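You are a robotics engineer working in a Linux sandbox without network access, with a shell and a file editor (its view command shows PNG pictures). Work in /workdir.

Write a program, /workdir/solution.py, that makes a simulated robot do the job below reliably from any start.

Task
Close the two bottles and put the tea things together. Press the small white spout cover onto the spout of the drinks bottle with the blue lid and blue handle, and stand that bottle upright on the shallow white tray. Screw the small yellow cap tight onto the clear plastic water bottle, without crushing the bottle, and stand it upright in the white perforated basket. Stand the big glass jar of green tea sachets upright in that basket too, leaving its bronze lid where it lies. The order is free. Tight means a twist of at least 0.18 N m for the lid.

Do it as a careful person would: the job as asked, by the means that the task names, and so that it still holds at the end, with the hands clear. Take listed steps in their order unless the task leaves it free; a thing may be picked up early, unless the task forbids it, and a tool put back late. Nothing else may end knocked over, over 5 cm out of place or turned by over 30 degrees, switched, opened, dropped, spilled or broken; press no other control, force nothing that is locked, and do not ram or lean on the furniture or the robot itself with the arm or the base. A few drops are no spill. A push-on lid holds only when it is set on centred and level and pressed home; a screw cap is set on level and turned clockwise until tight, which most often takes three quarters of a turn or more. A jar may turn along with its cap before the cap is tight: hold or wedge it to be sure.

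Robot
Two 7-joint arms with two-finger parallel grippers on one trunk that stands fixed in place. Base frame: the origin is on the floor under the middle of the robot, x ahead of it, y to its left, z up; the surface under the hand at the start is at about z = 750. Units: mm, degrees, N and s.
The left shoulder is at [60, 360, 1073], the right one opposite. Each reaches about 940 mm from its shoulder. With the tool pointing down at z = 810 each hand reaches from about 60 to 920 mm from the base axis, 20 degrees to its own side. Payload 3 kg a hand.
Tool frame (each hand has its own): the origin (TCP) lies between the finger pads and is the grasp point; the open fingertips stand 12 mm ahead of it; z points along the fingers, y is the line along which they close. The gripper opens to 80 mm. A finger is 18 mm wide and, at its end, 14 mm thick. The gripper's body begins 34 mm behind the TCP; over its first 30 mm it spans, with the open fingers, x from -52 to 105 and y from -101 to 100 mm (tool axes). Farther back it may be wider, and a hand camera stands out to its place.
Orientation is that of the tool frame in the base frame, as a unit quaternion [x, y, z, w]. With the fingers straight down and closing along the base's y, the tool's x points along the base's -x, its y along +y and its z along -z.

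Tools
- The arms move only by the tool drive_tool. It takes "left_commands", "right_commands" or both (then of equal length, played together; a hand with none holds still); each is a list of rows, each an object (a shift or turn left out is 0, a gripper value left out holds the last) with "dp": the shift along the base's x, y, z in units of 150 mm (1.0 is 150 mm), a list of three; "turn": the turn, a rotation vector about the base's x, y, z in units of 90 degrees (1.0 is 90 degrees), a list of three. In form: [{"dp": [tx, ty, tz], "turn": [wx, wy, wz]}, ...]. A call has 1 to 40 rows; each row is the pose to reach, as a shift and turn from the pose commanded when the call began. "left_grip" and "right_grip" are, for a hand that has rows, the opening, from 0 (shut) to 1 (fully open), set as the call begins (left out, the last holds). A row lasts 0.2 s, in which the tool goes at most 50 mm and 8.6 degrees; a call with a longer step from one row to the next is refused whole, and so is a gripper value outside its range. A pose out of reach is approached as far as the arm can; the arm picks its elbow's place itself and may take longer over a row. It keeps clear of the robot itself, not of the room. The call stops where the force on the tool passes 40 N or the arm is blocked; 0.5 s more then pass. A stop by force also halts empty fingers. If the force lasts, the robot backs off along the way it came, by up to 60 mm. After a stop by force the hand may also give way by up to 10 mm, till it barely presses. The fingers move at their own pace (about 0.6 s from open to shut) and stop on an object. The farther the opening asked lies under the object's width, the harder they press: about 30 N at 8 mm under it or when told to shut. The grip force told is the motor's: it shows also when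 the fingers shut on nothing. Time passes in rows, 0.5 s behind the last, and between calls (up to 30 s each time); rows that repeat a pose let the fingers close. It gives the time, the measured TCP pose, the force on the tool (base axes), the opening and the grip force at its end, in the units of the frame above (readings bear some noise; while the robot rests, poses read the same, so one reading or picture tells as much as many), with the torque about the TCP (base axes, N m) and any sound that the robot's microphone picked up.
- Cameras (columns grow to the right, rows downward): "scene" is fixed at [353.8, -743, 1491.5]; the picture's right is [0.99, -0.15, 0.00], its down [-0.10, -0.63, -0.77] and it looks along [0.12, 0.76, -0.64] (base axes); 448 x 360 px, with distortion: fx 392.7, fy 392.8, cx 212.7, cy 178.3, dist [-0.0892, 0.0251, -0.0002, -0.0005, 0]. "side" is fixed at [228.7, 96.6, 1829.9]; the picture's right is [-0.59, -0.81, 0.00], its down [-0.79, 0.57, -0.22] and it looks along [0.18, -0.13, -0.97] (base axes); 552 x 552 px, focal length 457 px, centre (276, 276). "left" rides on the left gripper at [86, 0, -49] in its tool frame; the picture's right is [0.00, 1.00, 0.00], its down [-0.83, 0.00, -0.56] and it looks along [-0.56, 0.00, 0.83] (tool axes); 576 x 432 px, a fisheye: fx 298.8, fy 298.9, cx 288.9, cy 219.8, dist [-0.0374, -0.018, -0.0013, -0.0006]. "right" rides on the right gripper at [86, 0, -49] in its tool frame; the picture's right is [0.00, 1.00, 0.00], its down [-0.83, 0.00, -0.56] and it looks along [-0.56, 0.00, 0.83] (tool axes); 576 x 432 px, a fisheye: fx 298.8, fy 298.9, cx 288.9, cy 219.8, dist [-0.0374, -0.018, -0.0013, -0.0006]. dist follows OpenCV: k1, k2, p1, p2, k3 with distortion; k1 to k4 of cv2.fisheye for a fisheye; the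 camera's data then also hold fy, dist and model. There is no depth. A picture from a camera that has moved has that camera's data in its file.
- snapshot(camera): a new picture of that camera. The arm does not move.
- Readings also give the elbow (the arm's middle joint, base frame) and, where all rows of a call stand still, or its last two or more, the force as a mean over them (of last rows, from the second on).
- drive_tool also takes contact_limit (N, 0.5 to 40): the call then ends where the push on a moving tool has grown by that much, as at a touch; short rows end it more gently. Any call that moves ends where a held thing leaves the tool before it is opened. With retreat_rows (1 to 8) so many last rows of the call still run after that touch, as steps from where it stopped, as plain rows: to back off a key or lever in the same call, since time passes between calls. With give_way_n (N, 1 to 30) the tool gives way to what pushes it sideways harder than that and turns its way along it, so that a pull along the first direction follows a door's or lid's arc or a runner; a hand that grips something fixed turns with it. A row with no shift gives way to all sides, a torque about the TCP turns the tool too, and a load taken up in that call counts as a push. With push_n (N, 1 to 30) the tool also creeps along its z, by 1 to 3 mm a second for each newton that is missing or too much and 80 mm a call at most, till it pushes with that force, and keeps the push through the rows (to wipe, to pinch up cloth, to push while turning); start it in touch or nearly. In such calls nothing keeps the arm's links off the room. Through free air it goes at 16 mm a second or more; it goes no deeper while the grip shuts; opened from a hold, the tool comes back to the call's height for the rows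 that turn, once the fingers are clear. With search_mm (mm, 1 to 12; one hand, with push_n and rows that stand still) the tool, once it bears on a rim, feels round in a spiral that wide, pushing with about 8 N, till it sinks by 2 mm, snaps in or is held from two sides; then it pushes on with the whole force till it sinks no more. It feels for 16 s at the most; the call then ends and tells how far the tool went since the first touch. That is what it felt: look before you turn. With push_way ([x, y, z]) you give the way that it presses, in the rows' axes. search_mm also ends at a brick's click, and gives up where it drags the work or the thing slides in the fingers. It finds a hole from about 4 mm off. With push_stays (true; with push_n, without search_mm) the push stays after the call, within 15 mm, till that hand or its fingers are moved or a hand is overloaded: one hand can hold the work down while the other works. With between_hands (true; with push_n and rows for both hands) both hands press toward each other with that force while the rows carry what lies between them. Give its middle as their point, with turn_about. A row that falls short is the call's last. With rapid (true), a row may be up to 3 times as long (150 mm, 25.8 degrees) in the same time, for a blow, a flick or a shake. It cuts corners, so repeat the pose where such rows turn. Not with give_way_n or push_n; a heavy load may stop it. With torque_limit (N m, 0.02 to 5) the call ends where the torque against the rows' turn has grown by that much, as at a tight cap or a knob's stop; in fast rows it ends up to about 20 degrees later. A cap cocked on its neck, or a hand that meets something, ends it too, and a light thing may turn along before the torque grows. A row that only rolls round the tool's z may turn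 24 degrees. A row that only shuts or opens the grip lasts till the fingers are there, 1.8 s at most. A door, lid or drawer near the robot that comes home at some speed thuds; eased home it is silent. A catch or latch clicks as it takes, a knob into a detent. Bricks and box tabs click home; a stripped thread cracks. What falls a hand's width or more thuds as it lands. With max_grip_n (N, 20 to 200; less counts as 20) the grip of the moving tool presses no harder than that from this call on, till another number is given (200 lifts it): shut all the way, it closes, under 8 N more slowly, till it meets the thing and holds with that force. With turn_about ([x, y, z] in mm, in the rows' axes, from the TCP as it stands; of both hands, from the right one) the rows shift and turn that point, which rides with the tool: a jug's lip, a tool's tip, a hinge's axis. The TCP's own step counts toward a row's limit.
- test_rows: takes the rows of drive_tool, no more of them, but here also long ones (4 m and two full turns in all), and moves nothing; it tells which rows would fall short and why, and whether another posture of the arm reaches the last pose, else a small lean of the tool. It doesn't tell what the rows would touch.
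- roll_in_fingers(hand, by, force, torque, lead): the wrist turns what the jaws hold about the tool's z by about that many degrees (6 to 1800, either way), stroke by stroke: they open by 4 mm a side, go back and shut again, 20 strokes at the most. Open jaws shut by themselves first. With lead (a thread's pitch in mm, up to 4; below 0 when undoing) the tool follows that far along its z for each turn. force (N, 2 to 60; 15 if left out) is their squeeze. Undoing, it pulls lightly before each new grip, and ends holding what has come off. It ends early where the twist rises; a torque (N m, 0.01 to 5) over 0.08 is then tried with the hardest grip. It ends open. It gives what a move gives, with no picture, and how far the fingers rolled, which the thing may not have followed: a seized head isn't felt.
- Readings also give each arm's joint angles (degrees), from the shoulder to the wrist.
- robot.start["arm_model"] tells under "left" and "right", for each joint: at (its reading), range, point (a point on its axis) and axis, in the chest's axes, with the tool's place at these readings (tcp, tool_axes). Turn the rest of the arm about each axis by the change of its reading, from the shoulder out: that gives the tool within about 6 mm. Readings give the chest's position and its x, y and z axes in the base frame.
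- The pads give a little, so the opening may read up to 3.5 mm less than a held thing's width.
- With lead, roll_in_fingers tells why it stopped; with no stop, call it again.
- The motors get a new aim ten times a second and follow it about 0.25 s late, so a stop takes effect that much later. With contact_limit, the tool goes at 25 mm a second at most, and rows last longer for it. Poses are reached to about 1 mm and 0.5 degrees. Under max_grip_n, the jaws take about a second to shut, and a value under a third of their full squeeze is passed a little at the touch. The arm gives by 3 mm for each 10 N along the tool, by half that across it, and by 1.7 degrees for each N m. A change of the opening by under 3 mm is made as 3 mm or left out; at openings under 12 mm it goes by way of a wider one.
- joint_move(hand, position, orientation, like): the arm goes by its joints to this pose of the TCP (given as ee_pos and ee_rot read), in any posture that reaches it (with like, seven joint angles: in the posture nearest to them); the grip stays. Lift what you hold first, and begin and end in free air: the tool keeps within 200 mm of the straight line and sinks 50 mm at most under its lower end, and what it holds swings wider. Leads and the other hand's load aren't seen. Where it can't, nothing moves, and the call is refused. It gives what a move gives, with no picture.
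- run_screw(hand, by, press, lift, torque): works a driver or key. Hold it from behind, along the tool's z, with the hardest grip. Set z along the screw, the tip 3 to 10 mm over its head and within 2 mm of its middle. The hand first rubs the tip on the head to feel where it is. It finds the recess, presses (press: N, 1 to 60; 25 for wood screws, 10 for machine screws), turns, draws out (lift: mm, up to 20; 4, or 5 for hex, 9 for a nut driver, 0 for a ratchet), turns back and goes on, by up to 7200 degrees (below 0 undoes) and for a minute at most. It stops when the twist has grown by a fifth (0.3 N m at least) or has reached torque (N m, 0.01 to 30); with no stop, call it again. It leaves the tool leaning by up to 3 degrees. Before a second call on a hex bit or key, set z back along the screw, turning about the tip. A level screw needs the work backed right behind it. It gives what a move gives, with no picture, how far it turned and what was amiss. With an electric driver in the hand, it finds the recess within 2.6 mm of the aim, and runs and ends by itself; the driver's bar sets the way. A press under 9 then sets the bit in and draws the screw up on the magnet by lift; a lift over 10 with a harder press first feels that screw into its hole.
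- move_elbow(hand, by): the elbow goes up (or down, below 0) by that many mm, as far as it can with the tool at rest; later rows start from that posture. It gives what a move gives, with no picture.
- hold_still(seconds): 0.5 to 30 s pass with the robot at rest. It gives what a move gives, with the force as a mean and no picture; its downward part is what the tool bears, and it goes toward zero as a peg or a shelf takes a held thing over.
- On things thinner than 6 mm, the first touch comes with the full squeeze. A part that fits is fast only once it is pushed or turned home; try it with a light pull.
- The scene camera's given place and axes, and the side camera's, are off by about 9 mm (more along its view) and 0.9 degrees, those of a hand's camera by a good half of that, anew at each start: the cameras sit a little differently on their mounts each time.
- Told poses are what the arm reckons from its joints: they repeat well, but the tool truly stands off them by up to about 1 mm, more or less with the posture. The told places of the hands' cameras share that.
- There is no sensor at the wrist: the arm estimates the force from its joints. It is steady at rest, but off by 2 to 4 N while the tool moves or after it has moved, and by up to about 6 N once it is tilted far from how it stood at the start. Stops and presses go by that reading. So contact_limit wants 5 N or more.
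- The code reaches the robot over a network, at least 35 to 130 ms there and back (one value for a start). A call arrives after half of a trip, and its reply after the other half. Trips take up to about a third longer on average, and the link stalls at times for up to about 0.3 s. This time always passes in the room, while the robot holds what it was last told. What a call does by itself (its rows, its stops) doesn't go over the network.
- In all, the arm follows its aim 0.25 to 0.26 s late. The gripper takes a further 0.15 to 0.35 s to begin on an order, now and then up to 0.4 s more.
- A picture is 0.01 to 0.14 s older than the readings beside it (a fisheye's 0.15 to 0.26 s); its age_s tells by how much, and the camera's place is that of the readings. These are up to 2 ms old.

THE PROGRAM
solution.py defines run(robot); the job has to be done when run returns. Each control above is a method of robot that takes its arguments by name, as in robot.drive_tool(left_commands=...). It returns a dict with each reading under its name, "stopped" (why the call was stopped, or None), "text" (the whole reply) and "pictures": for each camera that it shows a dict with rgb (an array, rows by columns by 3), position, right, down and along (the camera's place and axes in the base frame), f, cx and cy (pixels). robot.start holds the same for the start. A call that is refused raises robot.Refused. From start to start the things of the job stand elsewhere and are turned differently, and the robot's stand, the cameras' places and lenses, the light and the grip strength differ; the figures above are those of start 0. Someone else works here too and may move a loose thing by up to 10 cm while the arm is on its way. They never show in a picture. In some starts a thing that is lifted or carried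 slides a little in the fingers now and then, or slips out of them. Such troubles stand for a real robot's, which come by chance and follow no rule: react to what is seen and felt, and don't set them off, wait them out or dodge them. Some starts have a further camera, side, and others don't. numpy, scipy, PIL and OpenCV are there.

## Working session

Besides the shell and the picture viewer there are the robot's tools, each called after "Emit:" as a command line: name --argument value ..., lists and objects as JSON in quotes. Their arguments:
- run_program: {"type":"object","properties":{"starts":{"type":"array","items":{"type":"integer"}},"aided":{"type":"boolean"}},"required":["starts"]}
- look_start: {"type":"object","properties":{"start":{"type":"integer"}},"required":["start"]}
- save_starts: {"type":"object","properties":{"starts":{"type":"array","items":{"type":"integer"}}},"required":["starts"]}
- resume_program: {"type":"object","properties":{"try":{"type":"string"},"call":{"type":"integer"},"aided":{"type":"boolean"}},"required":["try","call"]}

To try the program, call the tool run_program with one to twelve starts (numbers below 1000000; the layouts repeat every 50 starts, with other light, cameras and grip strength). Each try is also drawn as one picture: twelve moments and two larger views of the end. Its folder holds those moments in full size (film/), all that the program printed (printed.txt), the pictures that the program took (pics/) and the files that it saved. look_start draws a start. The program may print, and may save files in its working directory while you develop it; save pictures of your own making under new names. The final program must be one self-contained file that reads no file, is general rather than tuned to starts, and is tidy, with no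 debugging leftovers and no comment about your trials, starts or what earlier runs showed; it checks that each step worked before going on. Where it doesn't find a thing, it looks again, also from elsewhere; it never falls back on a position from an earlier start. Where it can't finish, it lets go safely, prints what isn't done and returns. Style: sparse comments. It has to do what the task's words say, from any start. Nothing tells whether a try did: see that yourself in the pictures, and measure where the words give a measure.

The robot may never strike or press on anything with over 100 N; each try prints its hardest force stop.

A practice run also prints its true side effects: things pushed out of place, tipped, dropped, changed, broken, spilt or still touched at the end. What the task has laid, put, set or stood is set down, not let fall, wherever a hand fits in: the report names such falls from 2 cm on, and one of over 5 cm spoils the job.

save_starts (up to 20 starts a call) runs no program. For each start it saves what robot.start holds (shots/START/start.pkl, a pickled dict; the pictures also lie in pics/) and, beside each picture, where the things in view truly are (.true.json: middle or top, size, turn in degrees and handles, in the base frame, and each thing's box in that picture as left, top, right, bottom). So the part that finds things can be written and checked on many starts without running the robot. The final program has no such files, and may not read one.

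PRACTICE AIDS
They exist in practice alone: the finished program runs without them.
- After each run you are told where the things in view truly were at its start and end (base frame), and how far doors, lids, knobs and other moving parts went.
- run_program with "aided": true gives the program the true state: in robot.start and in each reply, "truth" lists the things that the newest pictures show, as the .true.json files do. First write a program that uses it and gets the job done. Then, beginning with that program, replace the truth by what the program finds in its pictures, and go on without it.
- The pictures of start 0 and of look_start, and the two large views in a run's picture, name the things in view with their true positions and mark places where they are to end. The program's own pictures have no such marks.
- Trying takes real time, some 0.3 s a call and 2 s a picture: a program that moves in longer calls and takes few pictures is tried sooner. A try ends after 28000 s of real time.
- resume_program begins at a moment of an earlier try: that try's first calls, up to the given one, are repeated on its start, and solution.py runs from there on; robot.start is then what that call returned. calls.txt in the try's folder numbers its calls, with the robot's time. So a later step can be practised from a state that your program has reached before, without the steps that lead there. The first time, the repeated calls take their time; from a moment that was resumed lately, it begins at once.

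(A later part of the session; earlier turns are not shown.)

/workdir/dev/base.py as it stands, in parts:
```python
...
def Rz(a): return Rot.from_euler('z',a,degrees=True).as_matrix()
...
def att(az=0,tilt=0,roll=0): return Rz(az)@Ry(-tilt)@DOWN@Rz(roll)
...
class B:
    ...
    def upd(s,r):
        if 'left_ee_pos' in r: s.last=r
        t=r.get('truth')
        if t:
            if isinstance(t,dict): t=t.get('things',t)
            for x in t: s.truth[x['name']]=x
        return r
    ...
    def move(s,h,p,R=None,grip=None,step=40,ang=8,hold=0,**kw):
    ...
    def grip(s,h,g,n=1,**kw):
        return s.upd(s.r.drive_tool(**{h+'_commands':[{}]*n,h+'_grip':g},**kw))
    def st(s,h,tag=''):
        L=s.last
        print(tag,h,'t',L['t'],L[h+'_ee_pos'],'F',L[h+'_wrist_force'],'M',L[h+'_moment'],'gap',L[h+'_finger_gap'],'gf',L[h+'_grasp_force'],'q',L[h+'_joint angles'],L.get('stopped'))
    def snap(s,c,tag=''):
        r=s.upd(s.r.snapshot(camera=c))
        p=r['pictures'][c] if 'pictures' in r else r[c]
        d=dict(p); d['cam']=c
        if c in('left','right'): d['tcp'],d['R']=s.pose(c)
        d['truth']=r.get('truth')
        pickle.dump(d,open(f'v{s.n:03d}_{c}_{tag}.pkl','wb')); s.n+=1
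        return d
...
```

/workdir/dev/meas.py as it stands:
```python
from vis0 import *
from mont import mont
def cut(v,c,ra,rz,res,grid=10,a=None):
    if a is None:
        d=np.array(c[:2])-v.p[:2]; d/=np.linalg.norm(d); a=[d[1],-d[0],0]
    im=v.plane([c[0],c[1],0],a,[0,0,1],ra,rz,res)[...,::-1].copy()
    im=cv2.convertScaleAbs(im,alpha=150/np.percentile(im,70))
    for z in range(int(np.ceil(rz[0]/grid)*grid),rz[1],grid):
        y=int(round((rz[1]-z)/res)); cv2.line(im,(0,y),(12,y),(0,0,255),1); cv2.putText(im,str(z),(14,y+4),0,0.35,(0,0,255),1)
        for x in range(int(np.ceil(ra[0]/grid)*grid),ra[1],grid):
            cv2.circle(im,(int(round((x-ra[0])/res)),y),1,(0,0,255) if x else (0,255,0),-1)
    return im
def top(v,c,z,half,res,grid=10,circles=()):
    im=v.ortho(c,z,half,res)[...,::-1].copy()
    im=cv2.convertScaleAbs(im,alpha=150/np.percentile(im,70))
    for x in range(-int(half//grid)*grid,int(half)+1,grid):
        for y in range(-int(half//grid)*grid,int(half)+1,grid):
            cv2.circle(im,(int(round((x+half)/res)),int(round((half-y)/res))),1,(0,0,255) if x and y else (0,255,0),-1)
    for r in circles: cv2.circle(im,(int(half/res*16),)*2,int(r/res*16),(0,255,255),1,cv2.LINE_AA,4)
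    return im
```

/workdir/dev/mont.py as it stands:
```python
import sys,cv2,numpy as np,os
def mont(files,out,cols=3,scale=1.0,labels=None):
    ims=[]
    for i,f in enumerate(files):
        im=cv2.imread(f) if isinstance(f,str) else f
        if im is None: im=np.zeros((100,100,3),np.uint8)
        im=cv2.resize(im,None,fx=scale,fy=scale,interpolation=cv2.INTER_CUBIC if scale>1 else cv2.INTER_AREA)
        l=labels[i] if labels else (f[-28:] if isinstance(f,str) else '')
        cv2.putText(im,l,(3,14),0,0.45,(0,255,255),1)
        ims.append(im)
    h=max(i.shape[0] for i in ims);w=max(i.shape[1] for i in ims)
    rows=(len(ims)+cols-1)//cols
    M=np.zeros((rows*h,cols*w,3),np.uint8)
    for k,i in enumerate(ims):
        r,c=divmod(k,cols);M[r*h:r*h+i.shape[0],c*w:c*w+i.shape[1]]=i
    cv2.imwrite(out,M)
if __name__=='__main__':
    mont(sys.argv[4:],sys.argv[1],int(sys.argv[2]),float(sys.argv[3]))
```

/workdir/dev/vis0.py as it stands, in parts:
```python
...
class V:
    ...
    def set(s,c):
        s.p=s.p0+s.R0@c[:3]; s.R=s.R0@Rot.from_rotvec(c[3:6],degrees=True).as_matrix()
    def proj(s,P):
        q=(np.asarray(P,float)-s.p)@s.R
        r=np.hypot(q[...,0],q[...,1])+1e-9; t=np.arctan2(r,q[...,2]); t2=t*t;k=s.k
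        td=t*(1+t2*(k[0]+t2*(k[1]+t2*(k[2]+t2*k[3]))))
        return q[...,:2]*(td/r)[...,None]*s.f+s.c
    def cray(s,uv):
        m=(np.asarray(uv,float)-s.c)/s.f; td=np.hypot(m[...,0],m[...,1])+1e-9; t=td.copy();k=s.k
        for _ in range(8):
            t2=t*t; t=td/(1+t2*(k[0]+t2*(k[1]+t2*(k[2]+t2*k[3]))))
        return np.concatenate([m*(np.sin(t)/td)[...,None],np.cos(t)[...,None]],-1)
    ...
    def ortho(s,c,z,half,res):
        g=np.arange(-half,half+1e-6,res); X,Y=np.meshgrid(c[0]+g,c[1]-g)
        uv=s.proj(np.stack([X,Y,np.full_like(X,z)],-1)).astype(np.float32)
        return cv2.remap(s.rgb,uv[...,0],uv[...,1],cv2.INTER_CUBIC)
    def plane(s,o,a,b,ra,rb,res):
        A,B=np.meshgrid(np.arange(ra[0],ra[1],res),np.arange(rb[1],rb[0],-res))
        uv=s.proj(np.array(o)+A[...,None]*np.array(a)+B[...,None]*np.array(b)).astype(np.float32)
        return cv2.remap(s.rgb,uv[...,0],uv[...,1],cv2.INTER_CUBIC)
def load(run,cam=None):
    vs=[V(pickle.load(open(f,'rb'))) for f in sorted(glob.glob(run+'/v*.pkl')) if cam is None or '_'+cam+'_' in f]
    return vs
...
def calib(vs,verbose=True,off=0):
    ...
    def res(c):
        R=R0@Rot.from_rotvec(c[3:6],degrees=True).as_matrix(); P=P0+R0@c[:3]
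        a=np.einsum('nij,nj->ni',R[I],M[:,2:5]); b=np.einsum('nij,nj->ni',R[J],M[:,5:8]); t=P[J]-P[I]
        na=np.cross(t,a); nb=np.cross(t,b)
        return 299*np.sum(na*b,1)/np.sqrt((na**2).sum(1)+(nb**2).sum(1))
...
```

View /workdir/view/a.png

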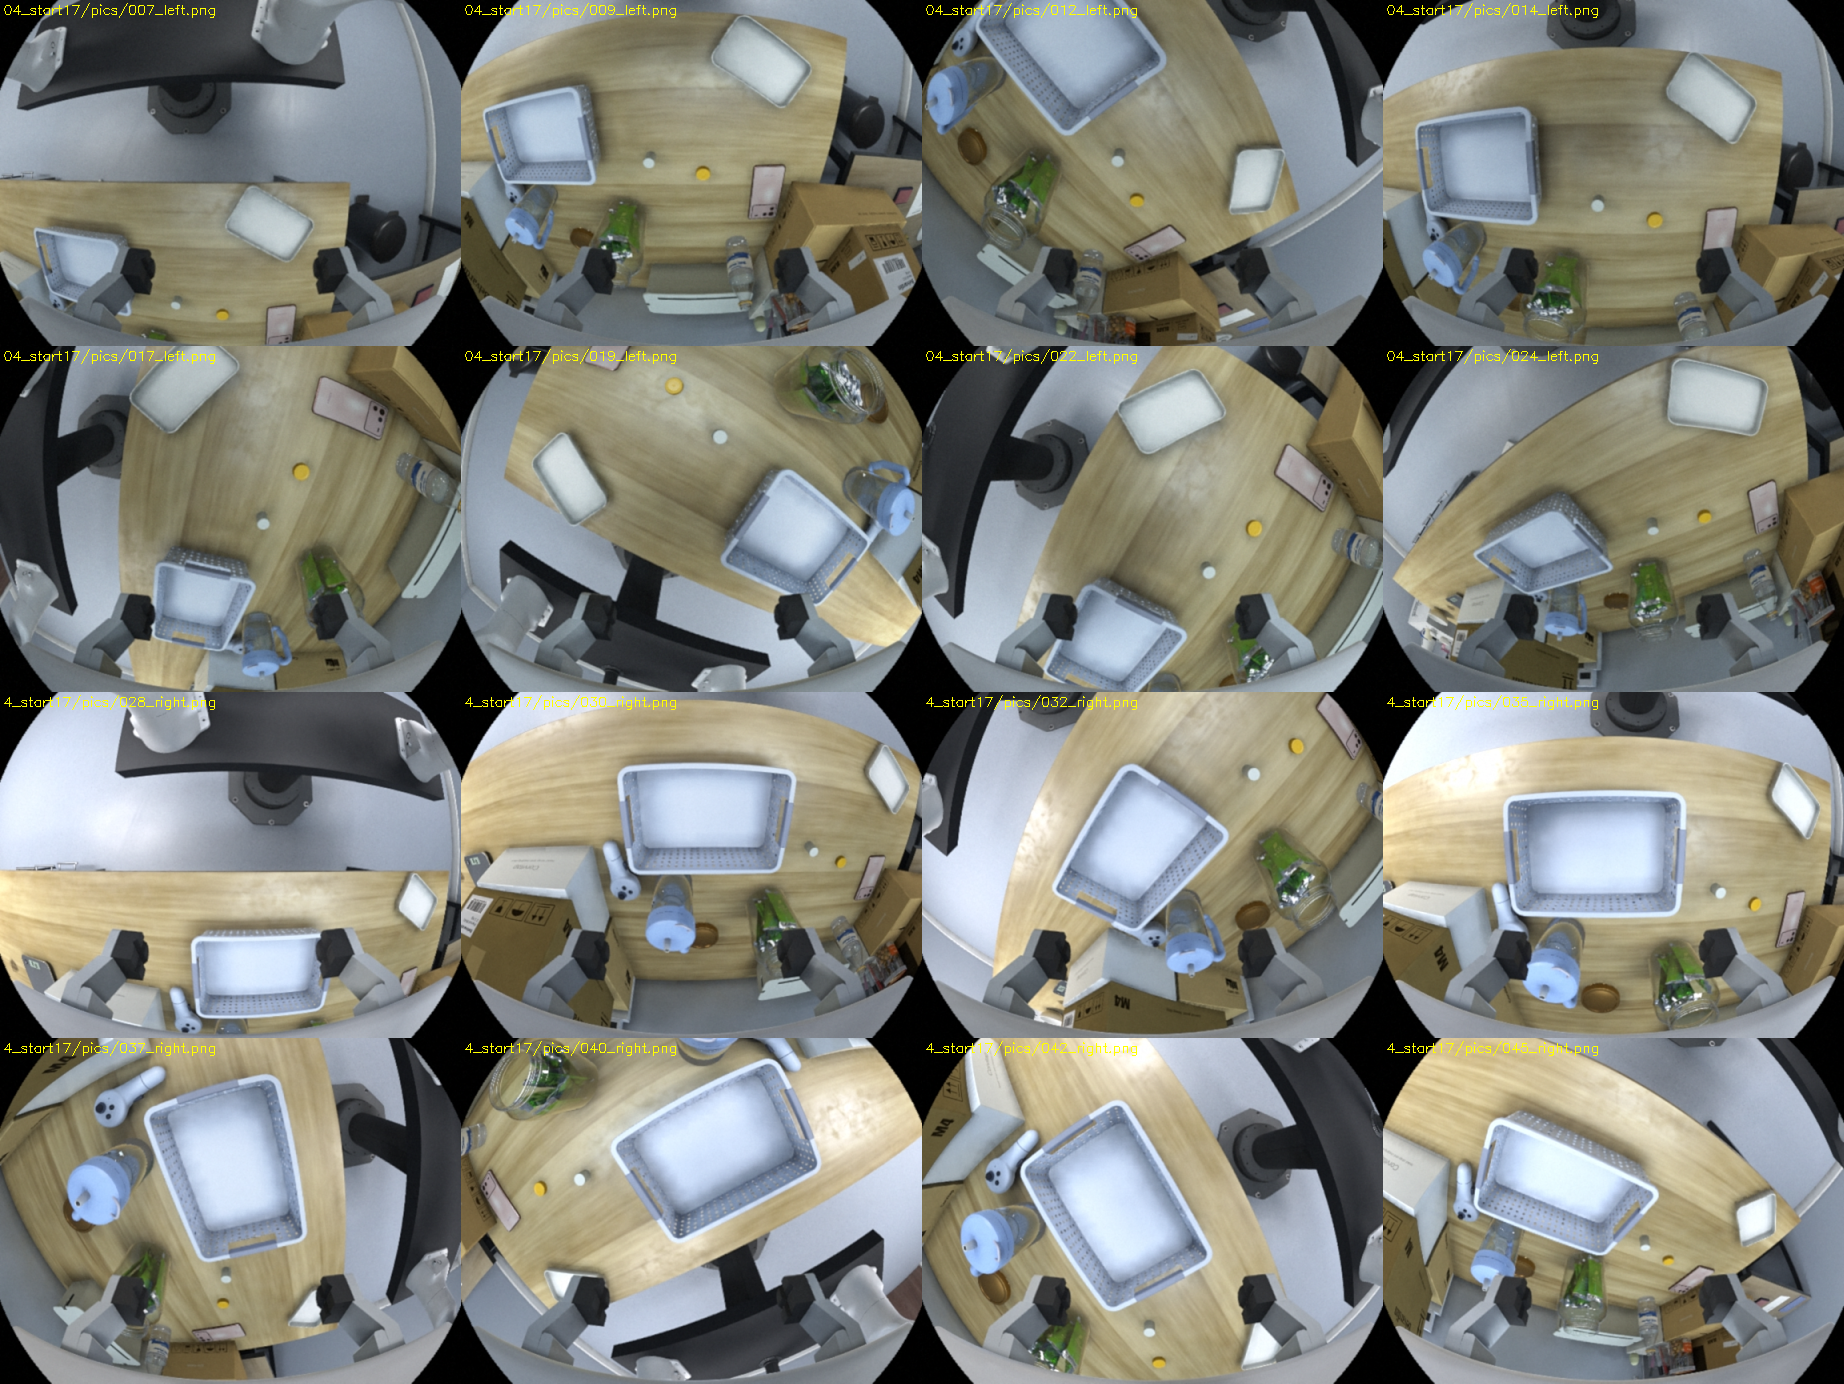

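```bash
cd /workdir; cat > dev/cal.py <<'E'
from vis0 import *
import time
RES=1.5; X0,X1,Y0,Y1=180,1000,-560,560; TZ=750.
gx=np.arange(X0,X1,RES); gy=np.arange(Y0,Y1,RES)
GRID=np.stack([*np.meshgrid(gx,gy),np.full((len(gy),len(gx)),TZ)],-1)
def clear_mask(v):
    m=np.zeros(v.rgb.shape[:2],np.uint8); cv2.circle(m,(int(v.c[0]),int(v.c[1])),285,1,-1)
    for s in(1,-1):
        cv2.fillPoly(m,[np.int32([(289+s*x,y) for x,y in[(95,300),(175,300),(235,400),(235,440),(135,440),(95,380)]])],0)
    m[415:]=0; m[:2]=0
    cv2.fillPoly(m,[np.int32([(0,355),(170,420),(0,440)]),np.int32([(576,355),(406,420),(576,440)])],0)
    return m
def grain(v):
    uv=v.proj(GRID).astype(np.float32)
    g=np.log(v.rgb.astype(np.float32).mean(2)+8)
    o=cv2.remap(g,uv[...,0],uv[...,1],cv2.INTER_CUBIC)
    ok=cv2.remap(clear_mask(v),uv[...,0],uv[...,1],cv2.INTER_NEAREST)>0
    d=GRID-v.p; dist=np.linalg.norm(d,axis=-1); ok&=dist*dist/-d[...,2]<1100
    o=cv2.GaussianBlur(o,(0,0),1.0)-cv2.GaussianBlur(o,(0,0),4)
    return np.tanh(o/0.03),ok
def matches(vs,search,H=14,stride=28):
    G=[grain(v) for v in vs]; out=[]
    k=np.ones((2*H+1,2*H+1),np.uint8)
    oks=[cv2.erode(g[1].astype(np.uint8),k)>0 for g in G]
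    S=H+search
    for r in range(S,len(gy)-S,stride):
        for c in range(S,len(gx)-S,stride):
            ids=[i for i in range(len(vs)) if oks[i][r,c]]
            for n,i in enumerate(ids[:-1]):
                t=G[i][0][r-H:r+H+1,c-H:c+H+1]
                for j in ids[n+1:]:
                    m=cv2.matchTemplate(G[j][0][r-S:r+S+1,c-S:c+S+1],t,cv2.TM_CCOEFF_NORMED)
                    _,pk,_,(x,y)=cv2.minMaxLoc(m)
                    if pk<0.7 or not(0<x<2*search and 0<y<2*search): continue
                    q=m[y-1:y+2,x-1:x+2].astype(float)
                    hxy=(q[0,0]+q[2,2]-q[0,2]-q[2,0])/4
                    Hs=-np.array([[q[1,0]+q[1,2]-2*pk,hxy],[hxy,q[0,1]+q[2,1]-2*pk]])
                    w,U=np.linalg.eigh(Hs)
                    if w[0]<=1e-4: continue
                    d=np.linalg.solve(Hs,[(q[1,2]-q[1,0])/2,(q[2,1]-q[0,1])/2])
                    if abs(d).max()>1.5: continue
                    P=GRID[r,c]; Q=P+np.r_[(np.array([x,y])+d-search)*RES,0]
                    W=(U*np.sqrt(w/(1.02-pk))).T
                    out.append((i,j,*vs[i].cray(vs[i].proj(P)),*vs[j].cray(vs[j].proj(Q)),*W.ravel()))
    return np.array(out)
def calibrate(vs,verbose=True,freez=False,perview=False):
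    cams=sorted({v.cam for v in vs}); K=np.array([cams.index(v.cam) for v in vs]); nc=len(cams)
    R0=np.array([v.R0 for v in vs]); P0=np.array([v.p0 for v in vs])
    x=np.zeros(6*nc+1); sig=np.r_[np.tile([4,4,4,.4,.4,.4],nc),5 if freez else 0.01]
    for search,scales in((14,(6,3,1.5)),(4,(1,0.6))):
        t=time.time(); M=matches(vs,search); I=M[:,0].astype(int); J=M[:,1].astype(int); W=M[:,8:].reshape(-1,2,2)
        def res(x):
            c=x[:-1].reshape(-1,6)[K]
            R=R0@Rot.from_rotvec(c[:,3:],degrees=True).as_matrix(); P=P0+np.einsum('nij,nj->ni',R0,c[:,:3])
            def hit(k,r):
                r=np.einsum('nij,nj->ni',R[k],r); return P[k,:2]+r[:,:2]*((TZ+x[-1]-P[k,2])/r[:,2])[:,None]
            return np.einsum('nij,nj->ni',W,hit(I,M[:,2:5])-hit(J,M[:,5:8])).ravel()
        for sc in scales:
            r=least_squares(lambda x:np.r_[res(x)/sc,x/sig*0.5],x,loss='cauchy',x_scale=sig,ftol=1e-4); x=r.x
        for v,k in zip(vs,K): v.set(x[6*k:6*k+6])
        e=abs(res(x)).reshape(-1,2).max(1)
        if verbose: print(cams,len(M),'inl',(e<1).sum(),'med %.2f'%np.median(e),x,'%.1fs'%(time.time()-t))
    return x
def yellow(v):
    f=v.rgb.astype(np.float32); return (f[...,0]-f[...,2])/(f[...,0]+f[...,2]+20)
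def blobxy(v,c,z,half=30):
    o=v.ortho(c,z,half,0.5).astype(np.float32); y=(o[...,0]-o[...,2])/(o[...,0]+o[...,2]+20)
    lo=np.median(y); hi=y[55:66,55:66].mean()
    w=np.clip((y-lo)/(hi-lo)*3-1,0,1); g=np.arange(-half,half+1e-6,0.5)
    return np.array([(w.sum(0)*g).sum(),-(w.sum(1)*g).sum()])/w.sum()
if __name__=='__main__':
  for run,cap in(('runs/004_start17',(730,200)),('runs/004_start5',(530,200))):
    for cam in('left','right',None):
        vs=load(run,cam); calibrate(vs)
        print(' cap',*[blobxy(v,cap,756.5).round(1) for v in vs if abs(v.proj([*cap,756])-v.c).max()<200])
    calibrate(vs,freez=True)
E
python3 dev/cal.py
```

```text
['left'] 2031 inl 813 med 1.25 [-1.12 -1.97 -8.54 -0.04 -0.05 -0.09  0.01] 2.2s
['left'] 1451 inl 858 med 0.87 [-0.98 -1.29 -8.94 -0.01 -0.07 -0.06  0.98] 1.8s
 cap [ 0.6 -1.5] [ 1.1 -1.3] [ 0.6 -2. ] [ 0.4 -1.1] [ 0.6 -1.6] [ 0.8 -0.5] [ 0.6 -1.8] [ 0.2 -0.9]
['right'] 1665 inl 634 med 1.43 [-1.01  4.83 -2.4  -0.14  0.57  0.27 -0.  ] 2.2s
['right'] 1092 inl 652 med 0.82 [-0.61  4.6  -2.39 -0.17  0.53  0.29 -0.  ] 1.6s
 cap [ 2.9 15.4] [0.6 1. ] [-0.5  1.2] [ 0.4 -0.9] [ 0.8 -0.2] [0.4 0. ] [-0.8  0.5] [-1.6 -1.2]
['left', 'right'] 6422 inl 2432 med 1.32 [-1.07 -2.93 -7.42 -0.15 -0.03 -0.02 -0.8   5.06 -2.27 -0.12  0.52  0.3   0.06] 7.6s
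['left', 'right'] 4325 inl 2471 med 0.88 [-0.86 -2.76 -7.59 -0.14 -0.06 -0.01 -0.63  4.99 -2.34 -0.14  0.52  0.3   0.27] 5.4s
 cap [-0.  -1.6] [ 0.9 -1.2] [ 0.1 -2.2] [-0.2 -1.2] [ 0.4 -1.6] [ 0.7 -1.2] [ 0.  -1.8] [-0.  -1.1] [ 2.8 15.5] [0.8 1. ] [-0.4  1.1] [ 0.6 -1.1] [ 0.9 -0.3] [0.3 0.2] [-0.7  0.3] [-1.4 -1.3]
['left', 'right'] 6812 inl 2672 med 1.29 [-1.02 -2.74 -7.56 -0.16 -0.04  0.   -0.84  5.39 -2.48 -0.11  0.53  0.3   0.65] 7.9s
['left', 'right'] 4278 inl 2475 med 0.87 [-0.94 -2.71 -7.61 -0.14 -0.05 -0.01 -0.57  5.06 -2.4  -0.14  0.52  0.29  0.29] 5.8s
['left'] 1917 inl 800 med 1.22 [-1.7  -2.75  1.54 -0.26  0.57 -0.32  0.01] 2.4s
['left'] 1439 inl 909 med 0.77 [-1.85 -2.26  1.19 -0.24  0.59 -0.3   0.8 ] 1.8s
 cap [ 0.1 -0.7] [ 0.4 -0.9] [ 0.2 -0.7] [-0.7 -0.1] [ 0.1 -1.8] [-0.3 -1.7] [-0.5 -0.9] [ 0.3 -0.6]
['right'] 1938 inl 765 med 1.26 [-4.44  5.93 -1.42  0.47  0.2  -0.4  -0.  ] 2.5s
['right'] 1400 inl 785 med 0.90 [-4.39  5.94 -1.22  0.47  0.2  -0.37  0.  ] 1.7s
 cap [-1.2 -0.2] [-0.8  1.1] [-0.5  1.3] [-2.   2.1] [-2.9 -0.6]
['left', 'right'] 6819 inl 2842 med 1.21 [-1.43 -1.94  0.37 -0.19  0.53 -0.26 -4.37  5.74  0.39  0.47  0.15 -0.22  0.01] 7.8s
['left', 'right'] 4981 inl 2849 med 0.86 [-1.29 -1.82  0.34 -0.18  0.51 -0.26 -4.28  5.73  0.29  0.46  0.15 -0.22  0.02] 5.6s
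 cap [ 0.2 -0.9] [ 0.1 -0.7] [ 0.  -0.6] [-0.9  0.2] [-0.  -1.4] [-0.2 -1.3] [-0.4 -0.8] [ 0.2 -0.2] [-0.1 -1.4] [0.5 0.4] [0.4 0.5] [-0.9  0.6] [-1.8 -1.1]
['left', 'right'] 6962 inl 2893 med 1.24 [-1.54 -1.91  0.33 -0.2   0.54 -0.25 -4.42  5.83  0.37  0.47  0.15 -0.21  0.18] 8.1s
['left', 'right'] 4987 inl 2864 med 0.87 [-1.32 -1.73  0.26 -0.18  0.51 -0.26 -4.29  5.83  0.21  0.47  0.15 -0.22  0.22] 5.1s
```

```bash
cd /workdir; cat >> dev/base.py <<'E'
    def tr(s,*names,cam=None):
        if cam: s.upd(s.r.snapshot(camera=cam))
        for n in names:
            t=s.truth.get(n); print('    T',n,t and (t['centre'],t['yaw'],t['tilt'],t['foot_top_z']))
LOG=open('log.txt','w')
import builtins
def print(*a,**k): builtins.print(*a,file=LOG,flush=True)
E
cat > dev/e3.py <<'E'
def run(robot):
    b=B(robot); h='right'
    b.move('left',[420,250,1200],att()); b.move('left',[330,430,1150],att())
    b.move(h,[600,-150,1100],att(20))
    az=20; n=Rz(az)@np.array([0,1.,0]); c=np.array([705,-38.3,0]); p=c-39*n
    b.move(h,p+[0,0,1020],att(az),grip=0.35,hold=1); b.snap(h,'jar')
    b.move(h,p+[0,0,937],att(az),contact_limit=8); b.st(h,'down')
    r=b.grip(h,0,5); b.st(h,'shut'); b.tr('big glass jar',cam=h)
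    for dz in(5,15,30,60):
        b.move(h,p+[0,0,937+dz],att(az),step=10,hold=2); b.st(h,'lift'); b.tr('big glass jar')
    b.upd(robot.hold_still(seconds=10)); b.st(h,'held'); b.tr('big glass jar',cam='scene')
    b.move(h,p+[-60,0,1000],att(az),hold=2); b.st(h,'moved'); b.tr('big glass jar',cam=h)
    b.move(h,p+[0,0,1000],att(az),hold=2); b.st(h,'moved'); b.tr('big glass jar',cam=h)
    r=b.move(h,p+[0,0,930],att(az),contact_limit=6); b.st(h,'set'); print(r['text']); b.tr('big glass jar')
    b.grip(h,0.35,4); b.move(h,p+[0,0,1050]); b.tr('big glass jar',cam=h)
    # blue bottle by the spout
    p=np.array([661.3,-171,0]); az=0
    b.move(h,p+[0,0,1000],att(az),grip=0.45,hold=1); b.snap(h,'spout')
    b.move(h,p+[0,0,937],att(az),contact_limit=8); b.st(h,'down'); b.snap(h,'spout')
    r=b.grip(h,0,5); b.st(h,'shut'); b.tr('blue drinks bottle',cam=h)
    for dz in(15,60):
        b.move(h,p+[0,0,937+dz],att(az),step=10,hold=2); b.st(h,'lift'); b.tr('blue drinks bottle','blue bottle lid')
    b.move(h,p+[-40,-60,1050],att(az),hold=2); b.st(h,'moved'); b.tr('blue drinks bottle',cam=h)
    b.move(h,p+[0,0,1000],att(az),hold=2); b.st(h,'moved'); b.tr('blue drinks bottle',cam=h)
    r=b.move(h,p+[0,0,930],att(az),contact_limit=6); b.st(h,'set'); b.tr('blue drinks bottle')
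    b.grip(h,0.45,4); b.move(h,p+[0,0,1100]); b.tr('blue drinks bottle',cam=h)
    b.move(h,[330,-430,1150],att())
    # water bottle by the neck
    h='left'; p=np.array([823,-7,0.]); R=att(-25,25)
    b.move(h,[600,150,1100],R); b.move(h,p+[-20,10,1030],R,grip=0.7); b.st(h); b.snap(h,'neck')
    b.move(h,p+[0,0,957],R,contact_limit=8); b.st(h,'down'); b.snap(h,'neck')
    r=b.grip(h,0,5); b.st(h,'shut'); b.tr('water bottle',cam=h)
    for dz in(15,60):
        b.move(h,p+[0,0,957+dz],R,step=10,hold=2); b.st(h,'lift'); b.tr('water bottle')
    b.move(h,[700,150,1020],R,hold=2); b.st(h,'moved'); b.tr('water bottle',cam=h)
    r=b.move(h,[700,150,950],R,contact_limit=6); b.st(h,'set'); b.tr('water bottle')
    b.grip(h,0.7,4); b.move(h,[680,160,1100]); b.tr('water bottle',cam=h)
E
cat dev/base.py dev/e3.py > solution.py
```

```text
(no output)
```

Emit:
run_program --starts '[0]' --aided true

```text
start 0: the program ran to its end; ended at 89 s after 54 calls; force stops 0; side effects: none; picture: runs/005_start0/film.png
truly, at the start (base frame, mm): blue bottle lid middle [664.0, -179.0, 920.0], turned -168.0 degrees; water bottle middle [823.0, -7.0, 856.0], turned -68.0 degrees; blue drinks bottle middle [645.0, -182.0, 831.0], turned -168.0 degrees; shallow white tray middle [326.0, 175.0, 761.0], turned 6.0 degrees; white basket top [425.0, -151.0, 753.0], turned -76.0 degrees; big glass jar middle [705.0, -38.0, 850.0], turned -90.0 degrees; green bag of rice crackers middle [746.0, -520.0, 1145.0], turned -88.0 degrees; controller thumb stick middle [638.0, -380.0, 802.0], turned to 0.0 degrees (shut 0.0, open 22.0); controller grip button middle [579.0, -368.0, 770.0], slid to -0.0 (shut 0.0, open 3.0); game controller middle [589.0, -374.0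, 773.0], turned -88.0 degrees; biscuit tub lid middle [817.0, 389.0, 1025.0], turned -90.0 degrees; white plastic basket middle [425.0, -151.0, 790.0], turned -76.0 degrees; tea sachet middle [673.0, -43.0, 822.0], turned -79.0 degrees; tea sachet middle [716.0, -67.0, 818.0], turned 31.0 degrees; big parcel middle [749.0, -595.0, 1015.0], turned -93.0 degrees; tea sachet middle [701.0, -44.0, 821.0], turned 79.0 degrees
truly, at the end (base frame, mm): blue bottle lid middle [664.0, -180.0, 920.0], turned -168.0 degrees; water bottle middle [693.0, 154.0, 856.0], turned -69.0 degrees; blue drinks bottle middle [644.0, -183.0, 831.0], turned -168.0 degrees; shallow white tray middle [326.0, 175.0, 761.0], turned 6.0 degrees; white basket top [425.0, -151.0, 753.0], turned -76.0 degrees; big glass jar middle [706.0, -40.0, 850.0], turned -91.0 degrees; biscuit tub lid middle [817.0, 389.0, 1025.0], turned -90.0 degrees; pink pen cap middle [915.0, 328.0, 1012.0], turned -90.0 degrees; biscuit tub middle [817.0, 389.0, 966.0], turned -90.0 degrees; red pen middle [888.0, 366.0, 961.0], turned -86.0 degrees; tea sachet middle [703.0, -6.0, 818.0], turned -159.0 degrees; red pen cap middle [898.0, 385.0, 999.0], turned -86.0 degrees; pink pen middle [917.0, 341.0, 967.0], turned -90.0 degrees; black marker middle [908.0, 363.0, 963.0], turned -85.0 degrees; clear pen holder middle [897.0, 359.0, 947.0], turned -98.0 degrees; tea sachet middle [676.0, -26.0, 819.0], turned -85.0 degrees
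truly, parts that move: controller thumb stick turns from 0 (shut) to 22 (open) degrees: 0 at the start, 0 to 0 on the way, 0 at the end; controller grip button slides from 0 (shut) to 3 (open) mm: -0 at the start, -0 to -0 on the way, -0 at the end; controller menu button slides from 0 (shut) to 1 (open) mm: -0 at the start, -0 to -0 on the way, -0 at the end; controller power button slides from 0 (shut) to 1 (open) mm: -0 at the start, -0 to -0 on the way, -0 at the end
```

```bash
cd /workdir; d=$(ls -d runs/* | tail -1); grep -v "^left_\|^right_\|^chest" $d/log.txt | sed 's/ q \[[^]]*\]//'
```

```text
down right t 11.8 [718.7, -74.2, 937.4] F [-0.1, 0.1, 1.9] M [-0.23, 0.26, 0.03] gap 27.9 gf 0.0 None
shut right t 13.8 [718.3, -74.7, 937.8] F [0.3, -2.8, 2.7] M [-0.34, 0.27, 0.0] gap 4.8 gf 29.6 None
    T big glass jar ([705.0, -38.0, 850.0], -91.0, 0, [750.0, 950.0])
  move right [718.3 -74.9 942. ] err 3.7 None
lift right t 15.1 [717.9, -74.0, 938.4] F [0.5, -0.4, -5.5] M [-0.3, 0.23, -0.06] gap 4.6 gf 30.1 None
    T big glass jar ([705.0, -38.0, 850.0], -91.0, 0, [750.0, 951.0])
lift right t 16.5 [719.1, -75.7, 954.7] F [1.2, 1.5, -4.2] M [-0.49, 0.19, -0.13] gap 4.6 gf 29.9 None
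    T big glass jar ([706.0, -39.0, 866.0], -90.0, 0, [766.0, 967.0])
lift right t 17.9 [717.9, -74.6, 967.3] F [1.4, -0.9, -5.8] M [-0.25, 0.2, -0.15] gap 4.6 gf 29.7 None
    T big glass jar ([704.0, -38.0, 879.0], -90.0, 0, [778.0, 979.0])
lift right t 19.5 [718.0, -74.6, 996.9] F [-0.9, 0.1, -5.8] M [-0.4, -0.06, -0.18] gap 4.6 gf 30.1 None
    T big glass jar ([705.0, -38.0, 908.0], -91.0, 0, [808.0, 1009.0])
held right t 30.1 [718.1, -74.6, 996.9] F [-1.0, 0.1, -5.9] M [-0.4, -0.08, -0.18] gap 4.6 gf 29.8 None
    T big glass jar ([705.0, -38.0, 908.0], -91.0, 0, [808.0, 1009.0])
moved right t 31.6 [658.7, -75.2, 999.8] F [-0.4, 0.0, -6.3] M [-0.21, -0.07, -0.01] gap 4.6 gf 30.0 None
    T big glass jar ([646.0, -39.0, 911.0], -91.0, 0, [811.0, 1011.0])
moved right t 33.2 [718.4, -74.6, 999.7] F [0.7, -0.2, -5.5] M [-0.31, 0.15, 0.03] gap 4.6 gf 29.8 None
    T big glass jar ([705.0, -39.0, 911.0], -90.0, 0, [811.0, 1012.0])
  move right [718.3 -74.9 930. ] err 8.8 stopped in row 2 (right hand): the force on the tool changed by as much as was asked; the commanded pose now lies on the row's line, as far along as the tool got
set right t 36.9 [718.5, -75.1, 938.8] F [0.1, -0.4, -4.2] M [-0.26, 0.16, -0.11] gap 4.6 gf 29.7 stopped in row 2 (right hand): the force on the tool changed by as much as was asked; the commanded pose now lies on the row's line, as far along as the tool got
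t: 36.9
right joints allow a turn about the tool's z of: [120.0, -230.0]
stopped in row 2 (right hand): the force on the tool changed by as much as was asked; the commanded pose now lies on the row's line, as far along as the tool got
    T big glass jar ([706.0, -39.0, 850.0], -91.0, 0, [750.0, 951.0])
    T big glass jar ([706.0, -40.0, 850.0], -91.0, 0, [750.0, 950.0])
down right t 45.2 [661.6, -170.8, 936.3] F [-0.2, 0.1, 1.8] M [-0.07, 0.18, 0.09] gap 35.6 gf 0.1 None
shut right t 47.5 [661.7, -170.9, 936.4] F [0.4, -0.4, 2.0] M [-0.01, 0.23, 0.09] gap 10.8 gf 30.2 None
    T blue drinks bottle ([645.0, -181.0, 831.0], -168.0, 0, [750.0, 913.0])
lift right t 49.0 [661.4, -171.2, 951.8] F [1.0, 0.3, -4.3] M [-0.13, 0.32, -0.03] gap 10.8 gf 30.0 None
    T blue drinks bottle ([644.0, -182.0, 847.0], -168.0, 1, [765.0, 929.0])
    T blue bottle lid ([664.0, -178.0, 936.0], -168.0, 1, [912.0, 960.0])
lift right t 51.0 [661.6, -171.0, 997.0] F [-0.5, 0.5, -3.4] M [-0.11, 0.0, -0.1] gap 10.8 gf 30.0 None
    T blue drinks bottle ([644.0, -182.0, 892.0], -168.0, 1, [810.0, 974.0])
    T blue bottle lid ([664.0, -177.0, 981.0], -168.0, 1, [957.0, 1005.0])
moved right t 52.6 [620.8, -230.6, 1050.3] F [0.8, 0.3, -1.8] M [-0.11, 0.2, -0.14] gap 11.0 gf 30.1 None
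    T blue drinks bottle ([604.0, -241.0, 945.0], -168.0, 1, [863.0, 1027.0])
moved right t 54.3 [661.4, -171.1, 999.6] F [0.6, 0.1, -1.8] M [0.03, 0.07, -0.09] gap 11.0 gf 29.9 None
    T blue drinks bottle ([644.0, -182.0, 895.0], -168.0, 0, [813.0, 976.0])
  move right [ 661.3 -171.   930. ] err 6.7 stopped in row 2 (right hand): the force on the tool changed by as much as was asked; the commanded pose now lies on the row's line, as far along as the tool got
set right t 58.0 [661.7, -171.1, 936.7] F [0.8, 0.3, -2.5] M [-0.04, 0.06, -0.04] gap 11.0 gf 29.8 stopped in row 2 (right hand): the force on the tool changed by as much as was asked; the commanded pose now lies on the row's line, as far along as the tool got
    T blue drinks bottle ([644.0, -182.0, 832.0], -168.0, 1, [750.0, 914.0])
    T blue drinks bottle ([644.0, -183.0, 831.0], -168.0, 0, [750.0, 912.0])
 left t 69.9 [802.8, 2.5, 1031.0] F [0.1, 0.9, 1.3] M [-0.32, 0.05, -0.24] gap 56.1 gf 0.0 None
down left t 74.4 [823.0, -7.5, 955.6] F [-0.5, 1.4, -0.4] M [-0.25, -0.1, -0.02] gap 56.1 gf 0.1 None
shut left t 76.6 [823.1, -7.4, 955.5] F [0.5, 1.3, 0.7] M [-0.22, 0.03, 0.09] gap 25.7 gf 30.3 None
    T water bottle ([823.0, -7.0, 857.0], -68.0, 0, [750.0, 963.0])
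lift left t 78.1 [823.7, -7.7, 971.1] F [0.0, 1.0, -4.3] M [-0.23, -0.11, -0.1] gap 25.7 gf 29.7 None
    T water bottle ([825.0, -7.0, 872.0], -69.0, 1, [765.0, 979.0])
lift left t 80.1 [822.8, -6.9, 1017.7] F [-0.2, 0.7, -3.6] M [-0.32, 0.0, 0.0] gap 25.7 gf 30.6 None
    T water bottle ([823.0, -6.0, 919.0], -69.0, 0, [812.0, 1025.0])
moved left t 82.2 [700.4, 150.5, 1019.8] F [0.6, 1.3, -4.4] M [-0.19, 0.04, -0.12] gap 25.7 gf 30.2 None
    T water bottle ([697.0, 152.0, 921.0], -69.0, 2, [813.0, 1029.0])
  move left [700 150 950] err 6.5 stopped in row 2 (left hand): the force on the tool changed by as much as was asked; the commanded pose now lies on the row's line, as far along as the tool got
set left t 86.0 [699.9, 149.6, 956.5] F [-0.3, 1.2, -3.3] M [-0.29, 0.02, 0.16] gap 25.7 gf 29.8 stopped in row 2 (left hand): the force on the tool changed by as much as was asked; the commanded pose now lies on the row's line, as far along as the tool got
    T water bottle ([697.0, 152.0, 857.0], -69.0, 2, [749.0, 966.0])
    T water bottle ([693.0, 154.0, 856.0], -69.0, 0, [750.0, 963.0])
```

```bash
cd /workdir; cat > dev/e4.py <<'E'
def run(robot):
    b=B(robot)
    b.move('right',[450,-300,1150],att())
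    b.move('left',[480,120,1080],att())
    b.move('right',[480,-220,1130],att(90,0)); b.move('right',[480,-200,1160],att(90,56),hold=1); b.st('right')
    for az,g in((0,1),(-90,1),(-90,0.3),(-180,0.3)):
        b.move('left',[480,120,1080],att(az),grip=g,hold=3); d=b.snap('right','hand'); b.st('left')
        pickle.dump({k:v for k,v in b.last.items() if k not in('pictures',)},open(f'state{b.n-1}.pkl','wb'))
    b.snap('side'); b.snap('scene')
    b.move('left',[480,140,1120],att(-90,20),grip=1,hold=3); b.move('right',[480,-200,1130],att(90,20),hold=1)
    for g in(1,0.6,0.4,0.2,0):
        b.grip('right',g,5); b.snap('right','fing')
E
cat dev/base.py dev/e4.py > solution.py
```

```text
(no output)
```

Emit:
run_program --starts '[0]'

```text
start 0: the program ran to its end; ended at 35 s after 26 calls; force stops 0; side effects: none; picture: runs/006_start0/film.png
truly, at the start (base frame, mm): blue bottle lid middle [664.0, -179.0, 920.0], turned -168.0 degrees; water bottle middle [823.0, -7.0, 856.0], turned -68.0 degrees; blue drinks bottle middle [645.0, -182.0, 831.0], turned -168.0 degrees; shallow white tray middle [326.0, 175.0, 761.0], turned 6.0 degrees; white basket top [425.0, -151.0, 753.0], turned -76.0 degrees; big glass jar middle [705.0, -38.0, 850.0], turned -90.0 degrees; green bag of rice crackers middle [746.0, -520.0, 1145.0], turned -88.0 degrees; controller thumb stick middle [638.0, -380.0, 802.0], turned to 0.0 degrees (shut 0.0, open 22.0); controller grip button middle [579.0, -368.0, 770.0], slid to -0.0 (shut 0.0, open 3.0); game controller middle [589.0, -374.0, 773.0], turned -88.0 degrees; biscuit tub lid middle [817.0, 389.0, 1025.0], turned -90.0 degrees; white plastic basket middle [425.0, -151.0, 790.0], turned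 -76.0 degrees; tea sachet middle [673.0, -43.0, 822.0], turned -79.0 degrees; tea sachet middle [716.0, -67.0, 818.0], turned 31.0 degrees; big parcel middle [749.0, -595.0, 1015.0], turned -93.0 degrees; tea sachet middle [701.0, -44.0, 821.0], turned 79.0 degrees
truly, at the end (base frame, mm): blue bottle lid middle [664.0, -179.0, 920.0], turned -168.0 degrees; water bottle middle [823.0, -7.0, 856.0], turned -68.0 degrees; blue drinks bottle middle [645.0, -182.0, 831.0], turned -168.0 degrees; shallow white tray middle [326.0, 175.0, 761.0], turned 6.0 degrees; white basket top [425.0, -151.0, 753.0], turned -76.0 degrees; big glass jar middle [705.0, -38.0, 850.0], turned -90.0 degrees; white plastic basket middle [425.0, -151.0, 790.0], turned -76.0 degrees; white spout cover middle [540.0, 40.0, 765.0], turned -90.0 degrees; lid middle [580.0, 150.0, 756.0], turned -90.0 degrees; tea sachet middle [662.0, -27.0, 819.0], turned 79.0 degrees; tea sachet middle [673.0, -43.0, 822.0], turned -79.0 degrees; controller menu button middle [630.0, -359.0, 796.0], slid to -0.0 (shut 0.0, open 1.0); tea sachet middle [698.0, -6.0, 818.0], turned -154.0 degrees; controller thumb stick middle [638.0, -380.0, 802.0], turned to 0.0 degrees (shut 0.0, open 22.0); tea sachet middle [701.0, -44.0, 821.0], turned 79.0 degrees; controller grip button middle [579.0, -368.0, 770.0], slid to -0.0 (shut 0.0, open 3.0)
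truly, parts that move: controller thumb stick turns from 0 (shut) to 22 (open) degrees: 0 at the start, 0 to 0 on the way, 0 at the end; controller grip button slides from 0 (shut) to 3 (open) mm: -0 at the start, -0 to -0 on the way, -0 at the end; tall carton inner long flap turns from 0 (shut) to 175 (open) degrees: 168.3 at the start, 168.3 to 168.3 on the way, 168.3 at the end; controller menu button slides from 0 (shut) to 1 (open) mm: -0 at the start, -0 to -0 on the way, -0 at the end
```

```bash
cd /workdir; d=$(ls -d runs/* | tail -1); cat $d/log.txt; cat > dev/t1.py <<E
from meas import *
r=load('$d','right')[:4]
ims=[]
for v in r:
    v.set(np.array([0.5,0.4,-4,-.45,.2,0]))
    ims.append(cut(v,[480,120],(-150,150),(1050,1400),0.62,grid=20,a=[1,0,0]))
mont(ims,'view/a.png',4,1)
E
python3 dev/t1.py
```

```text
 right t 8.4 [480.2, -201.0, 1160.1] F [-0.8, 0.4, -0.5] M [-0.05, 0.09, 0.05] gap 80.1 gf 0.0 q [34.0, -26.1, -28.3, 139.6, 49.4, 65.0, -105.0] None
 left t 9.8 [480.2, 120.0, 1079.9] F [0.4, 0.2, -0.2] M [-0.17, 0.11, 0.06] gap 80.1 gf 0.1 q [13.3, -11.6, 15.6, 129.9, 3.5, 61.4, 26.9] None
 left t 13.6 [480.1, 119.7, 1079.9] F [0.1, 0.2, 1.2] M [-0.18, 0.01, -0.1] gap 80.1 gf 0.0 q [21.1, -11.2, 8.3, 129.7, 1.8, 61.5, -61.8] None
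 left t 15.1 [480.0, 119.8, 1080.3] F [1.1, -0.2, 0.0] M [-0.09, 0.05, -0.06] gap 24.0 gf 0.1 q [21.1, -11.4, 8.3, 130.0, 1.7, 61.2, -61.7] None
 left t 18.8 [479.9, 120.4, 1079.4] F [0.4, 0.6, 0.5] M [-0.19, 0.03, -0.01] gap 24.0 gf 0.0 q [28.5, -11.0, 1.1, 129.7, 0.2, 61.8, -150.5] None
```

View /workdir/view/a.png

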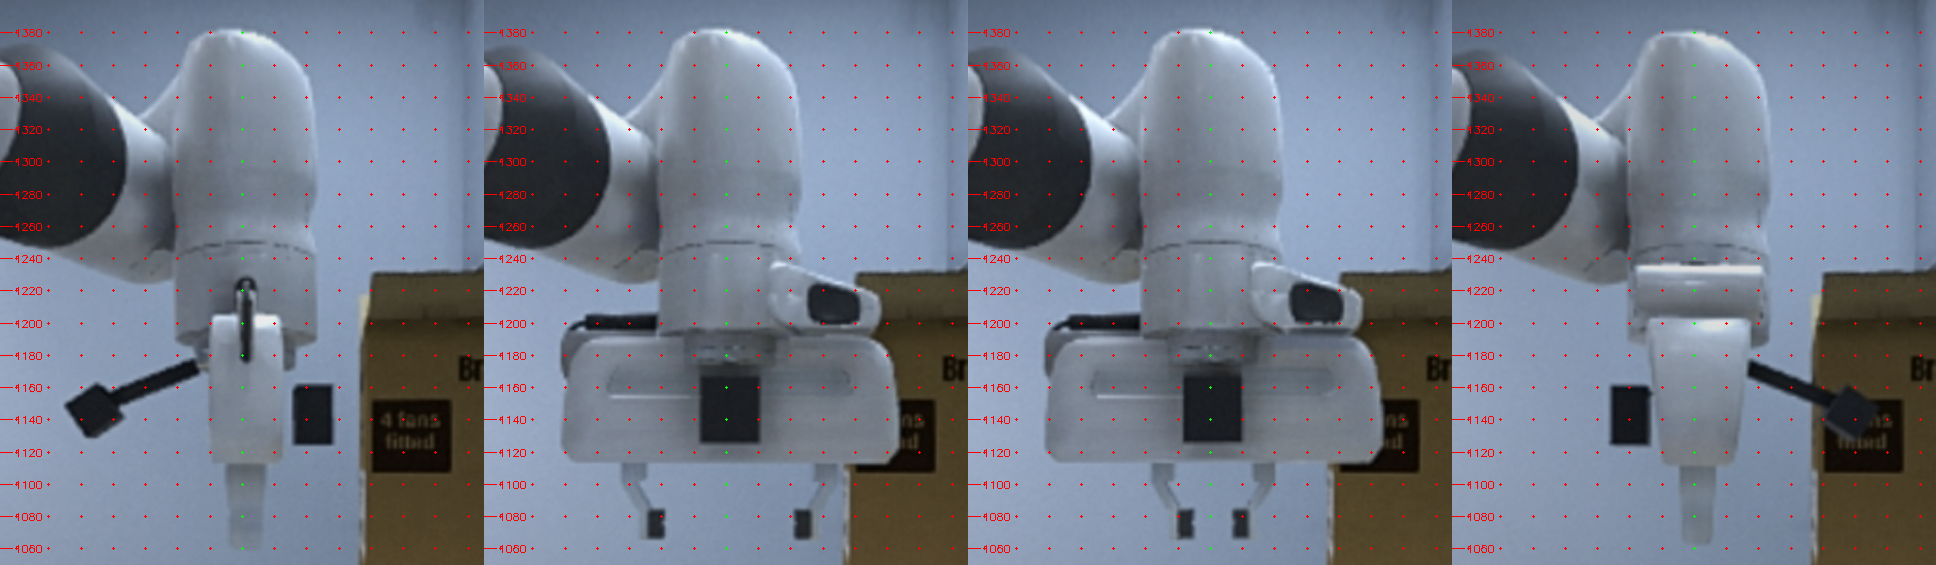

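```bash
cd /workdir; cat > dev/t1.py <<'E'
from meas import *
from cal import calibrate
vs=load('runs/004_start5'); calibrate(vs,False)
def omap(v,z,off,x=(150,1150),y=(-700,700),res=2):
    im=v.plane([off[0],off[1],z],[0,-1,0],[1,0,0],(-y[1],-y[0]),x,res)[...,::-1].copy()
    im=cv2.convertScaleAbs(im,alpha=150/np.percentile(im,80))
    for X in range(200,1150,50):
        for Y in range(-700,701,50):
            cv2.circle(im,(int((y[1]-Y)/res),int((x[1]-X)/res)),1 if X%100 or Y%100 else 2,(0,0,255),-1)
        if X%100==0: cv2.putText(im,str(X),(2,int((x[1]-X)/res)),0,0.4,(0,255,255),1)
    for Y in range(-600,701,100): cv2.putText(im,str(Y),(int((y[1]-Y)/res)-12,im.shape[0]-4),0,0.4,(0,255,255),1)
    return im
off=(-50,50)
mont([omap(vs[1],750,off),omap(vs[9],750,off),omap(vs[1],903,off),omap(vs[9],903,off)],'view/a.png',2,1.2)
E
python3 dev/t1.py
```

```text
(no output)
```

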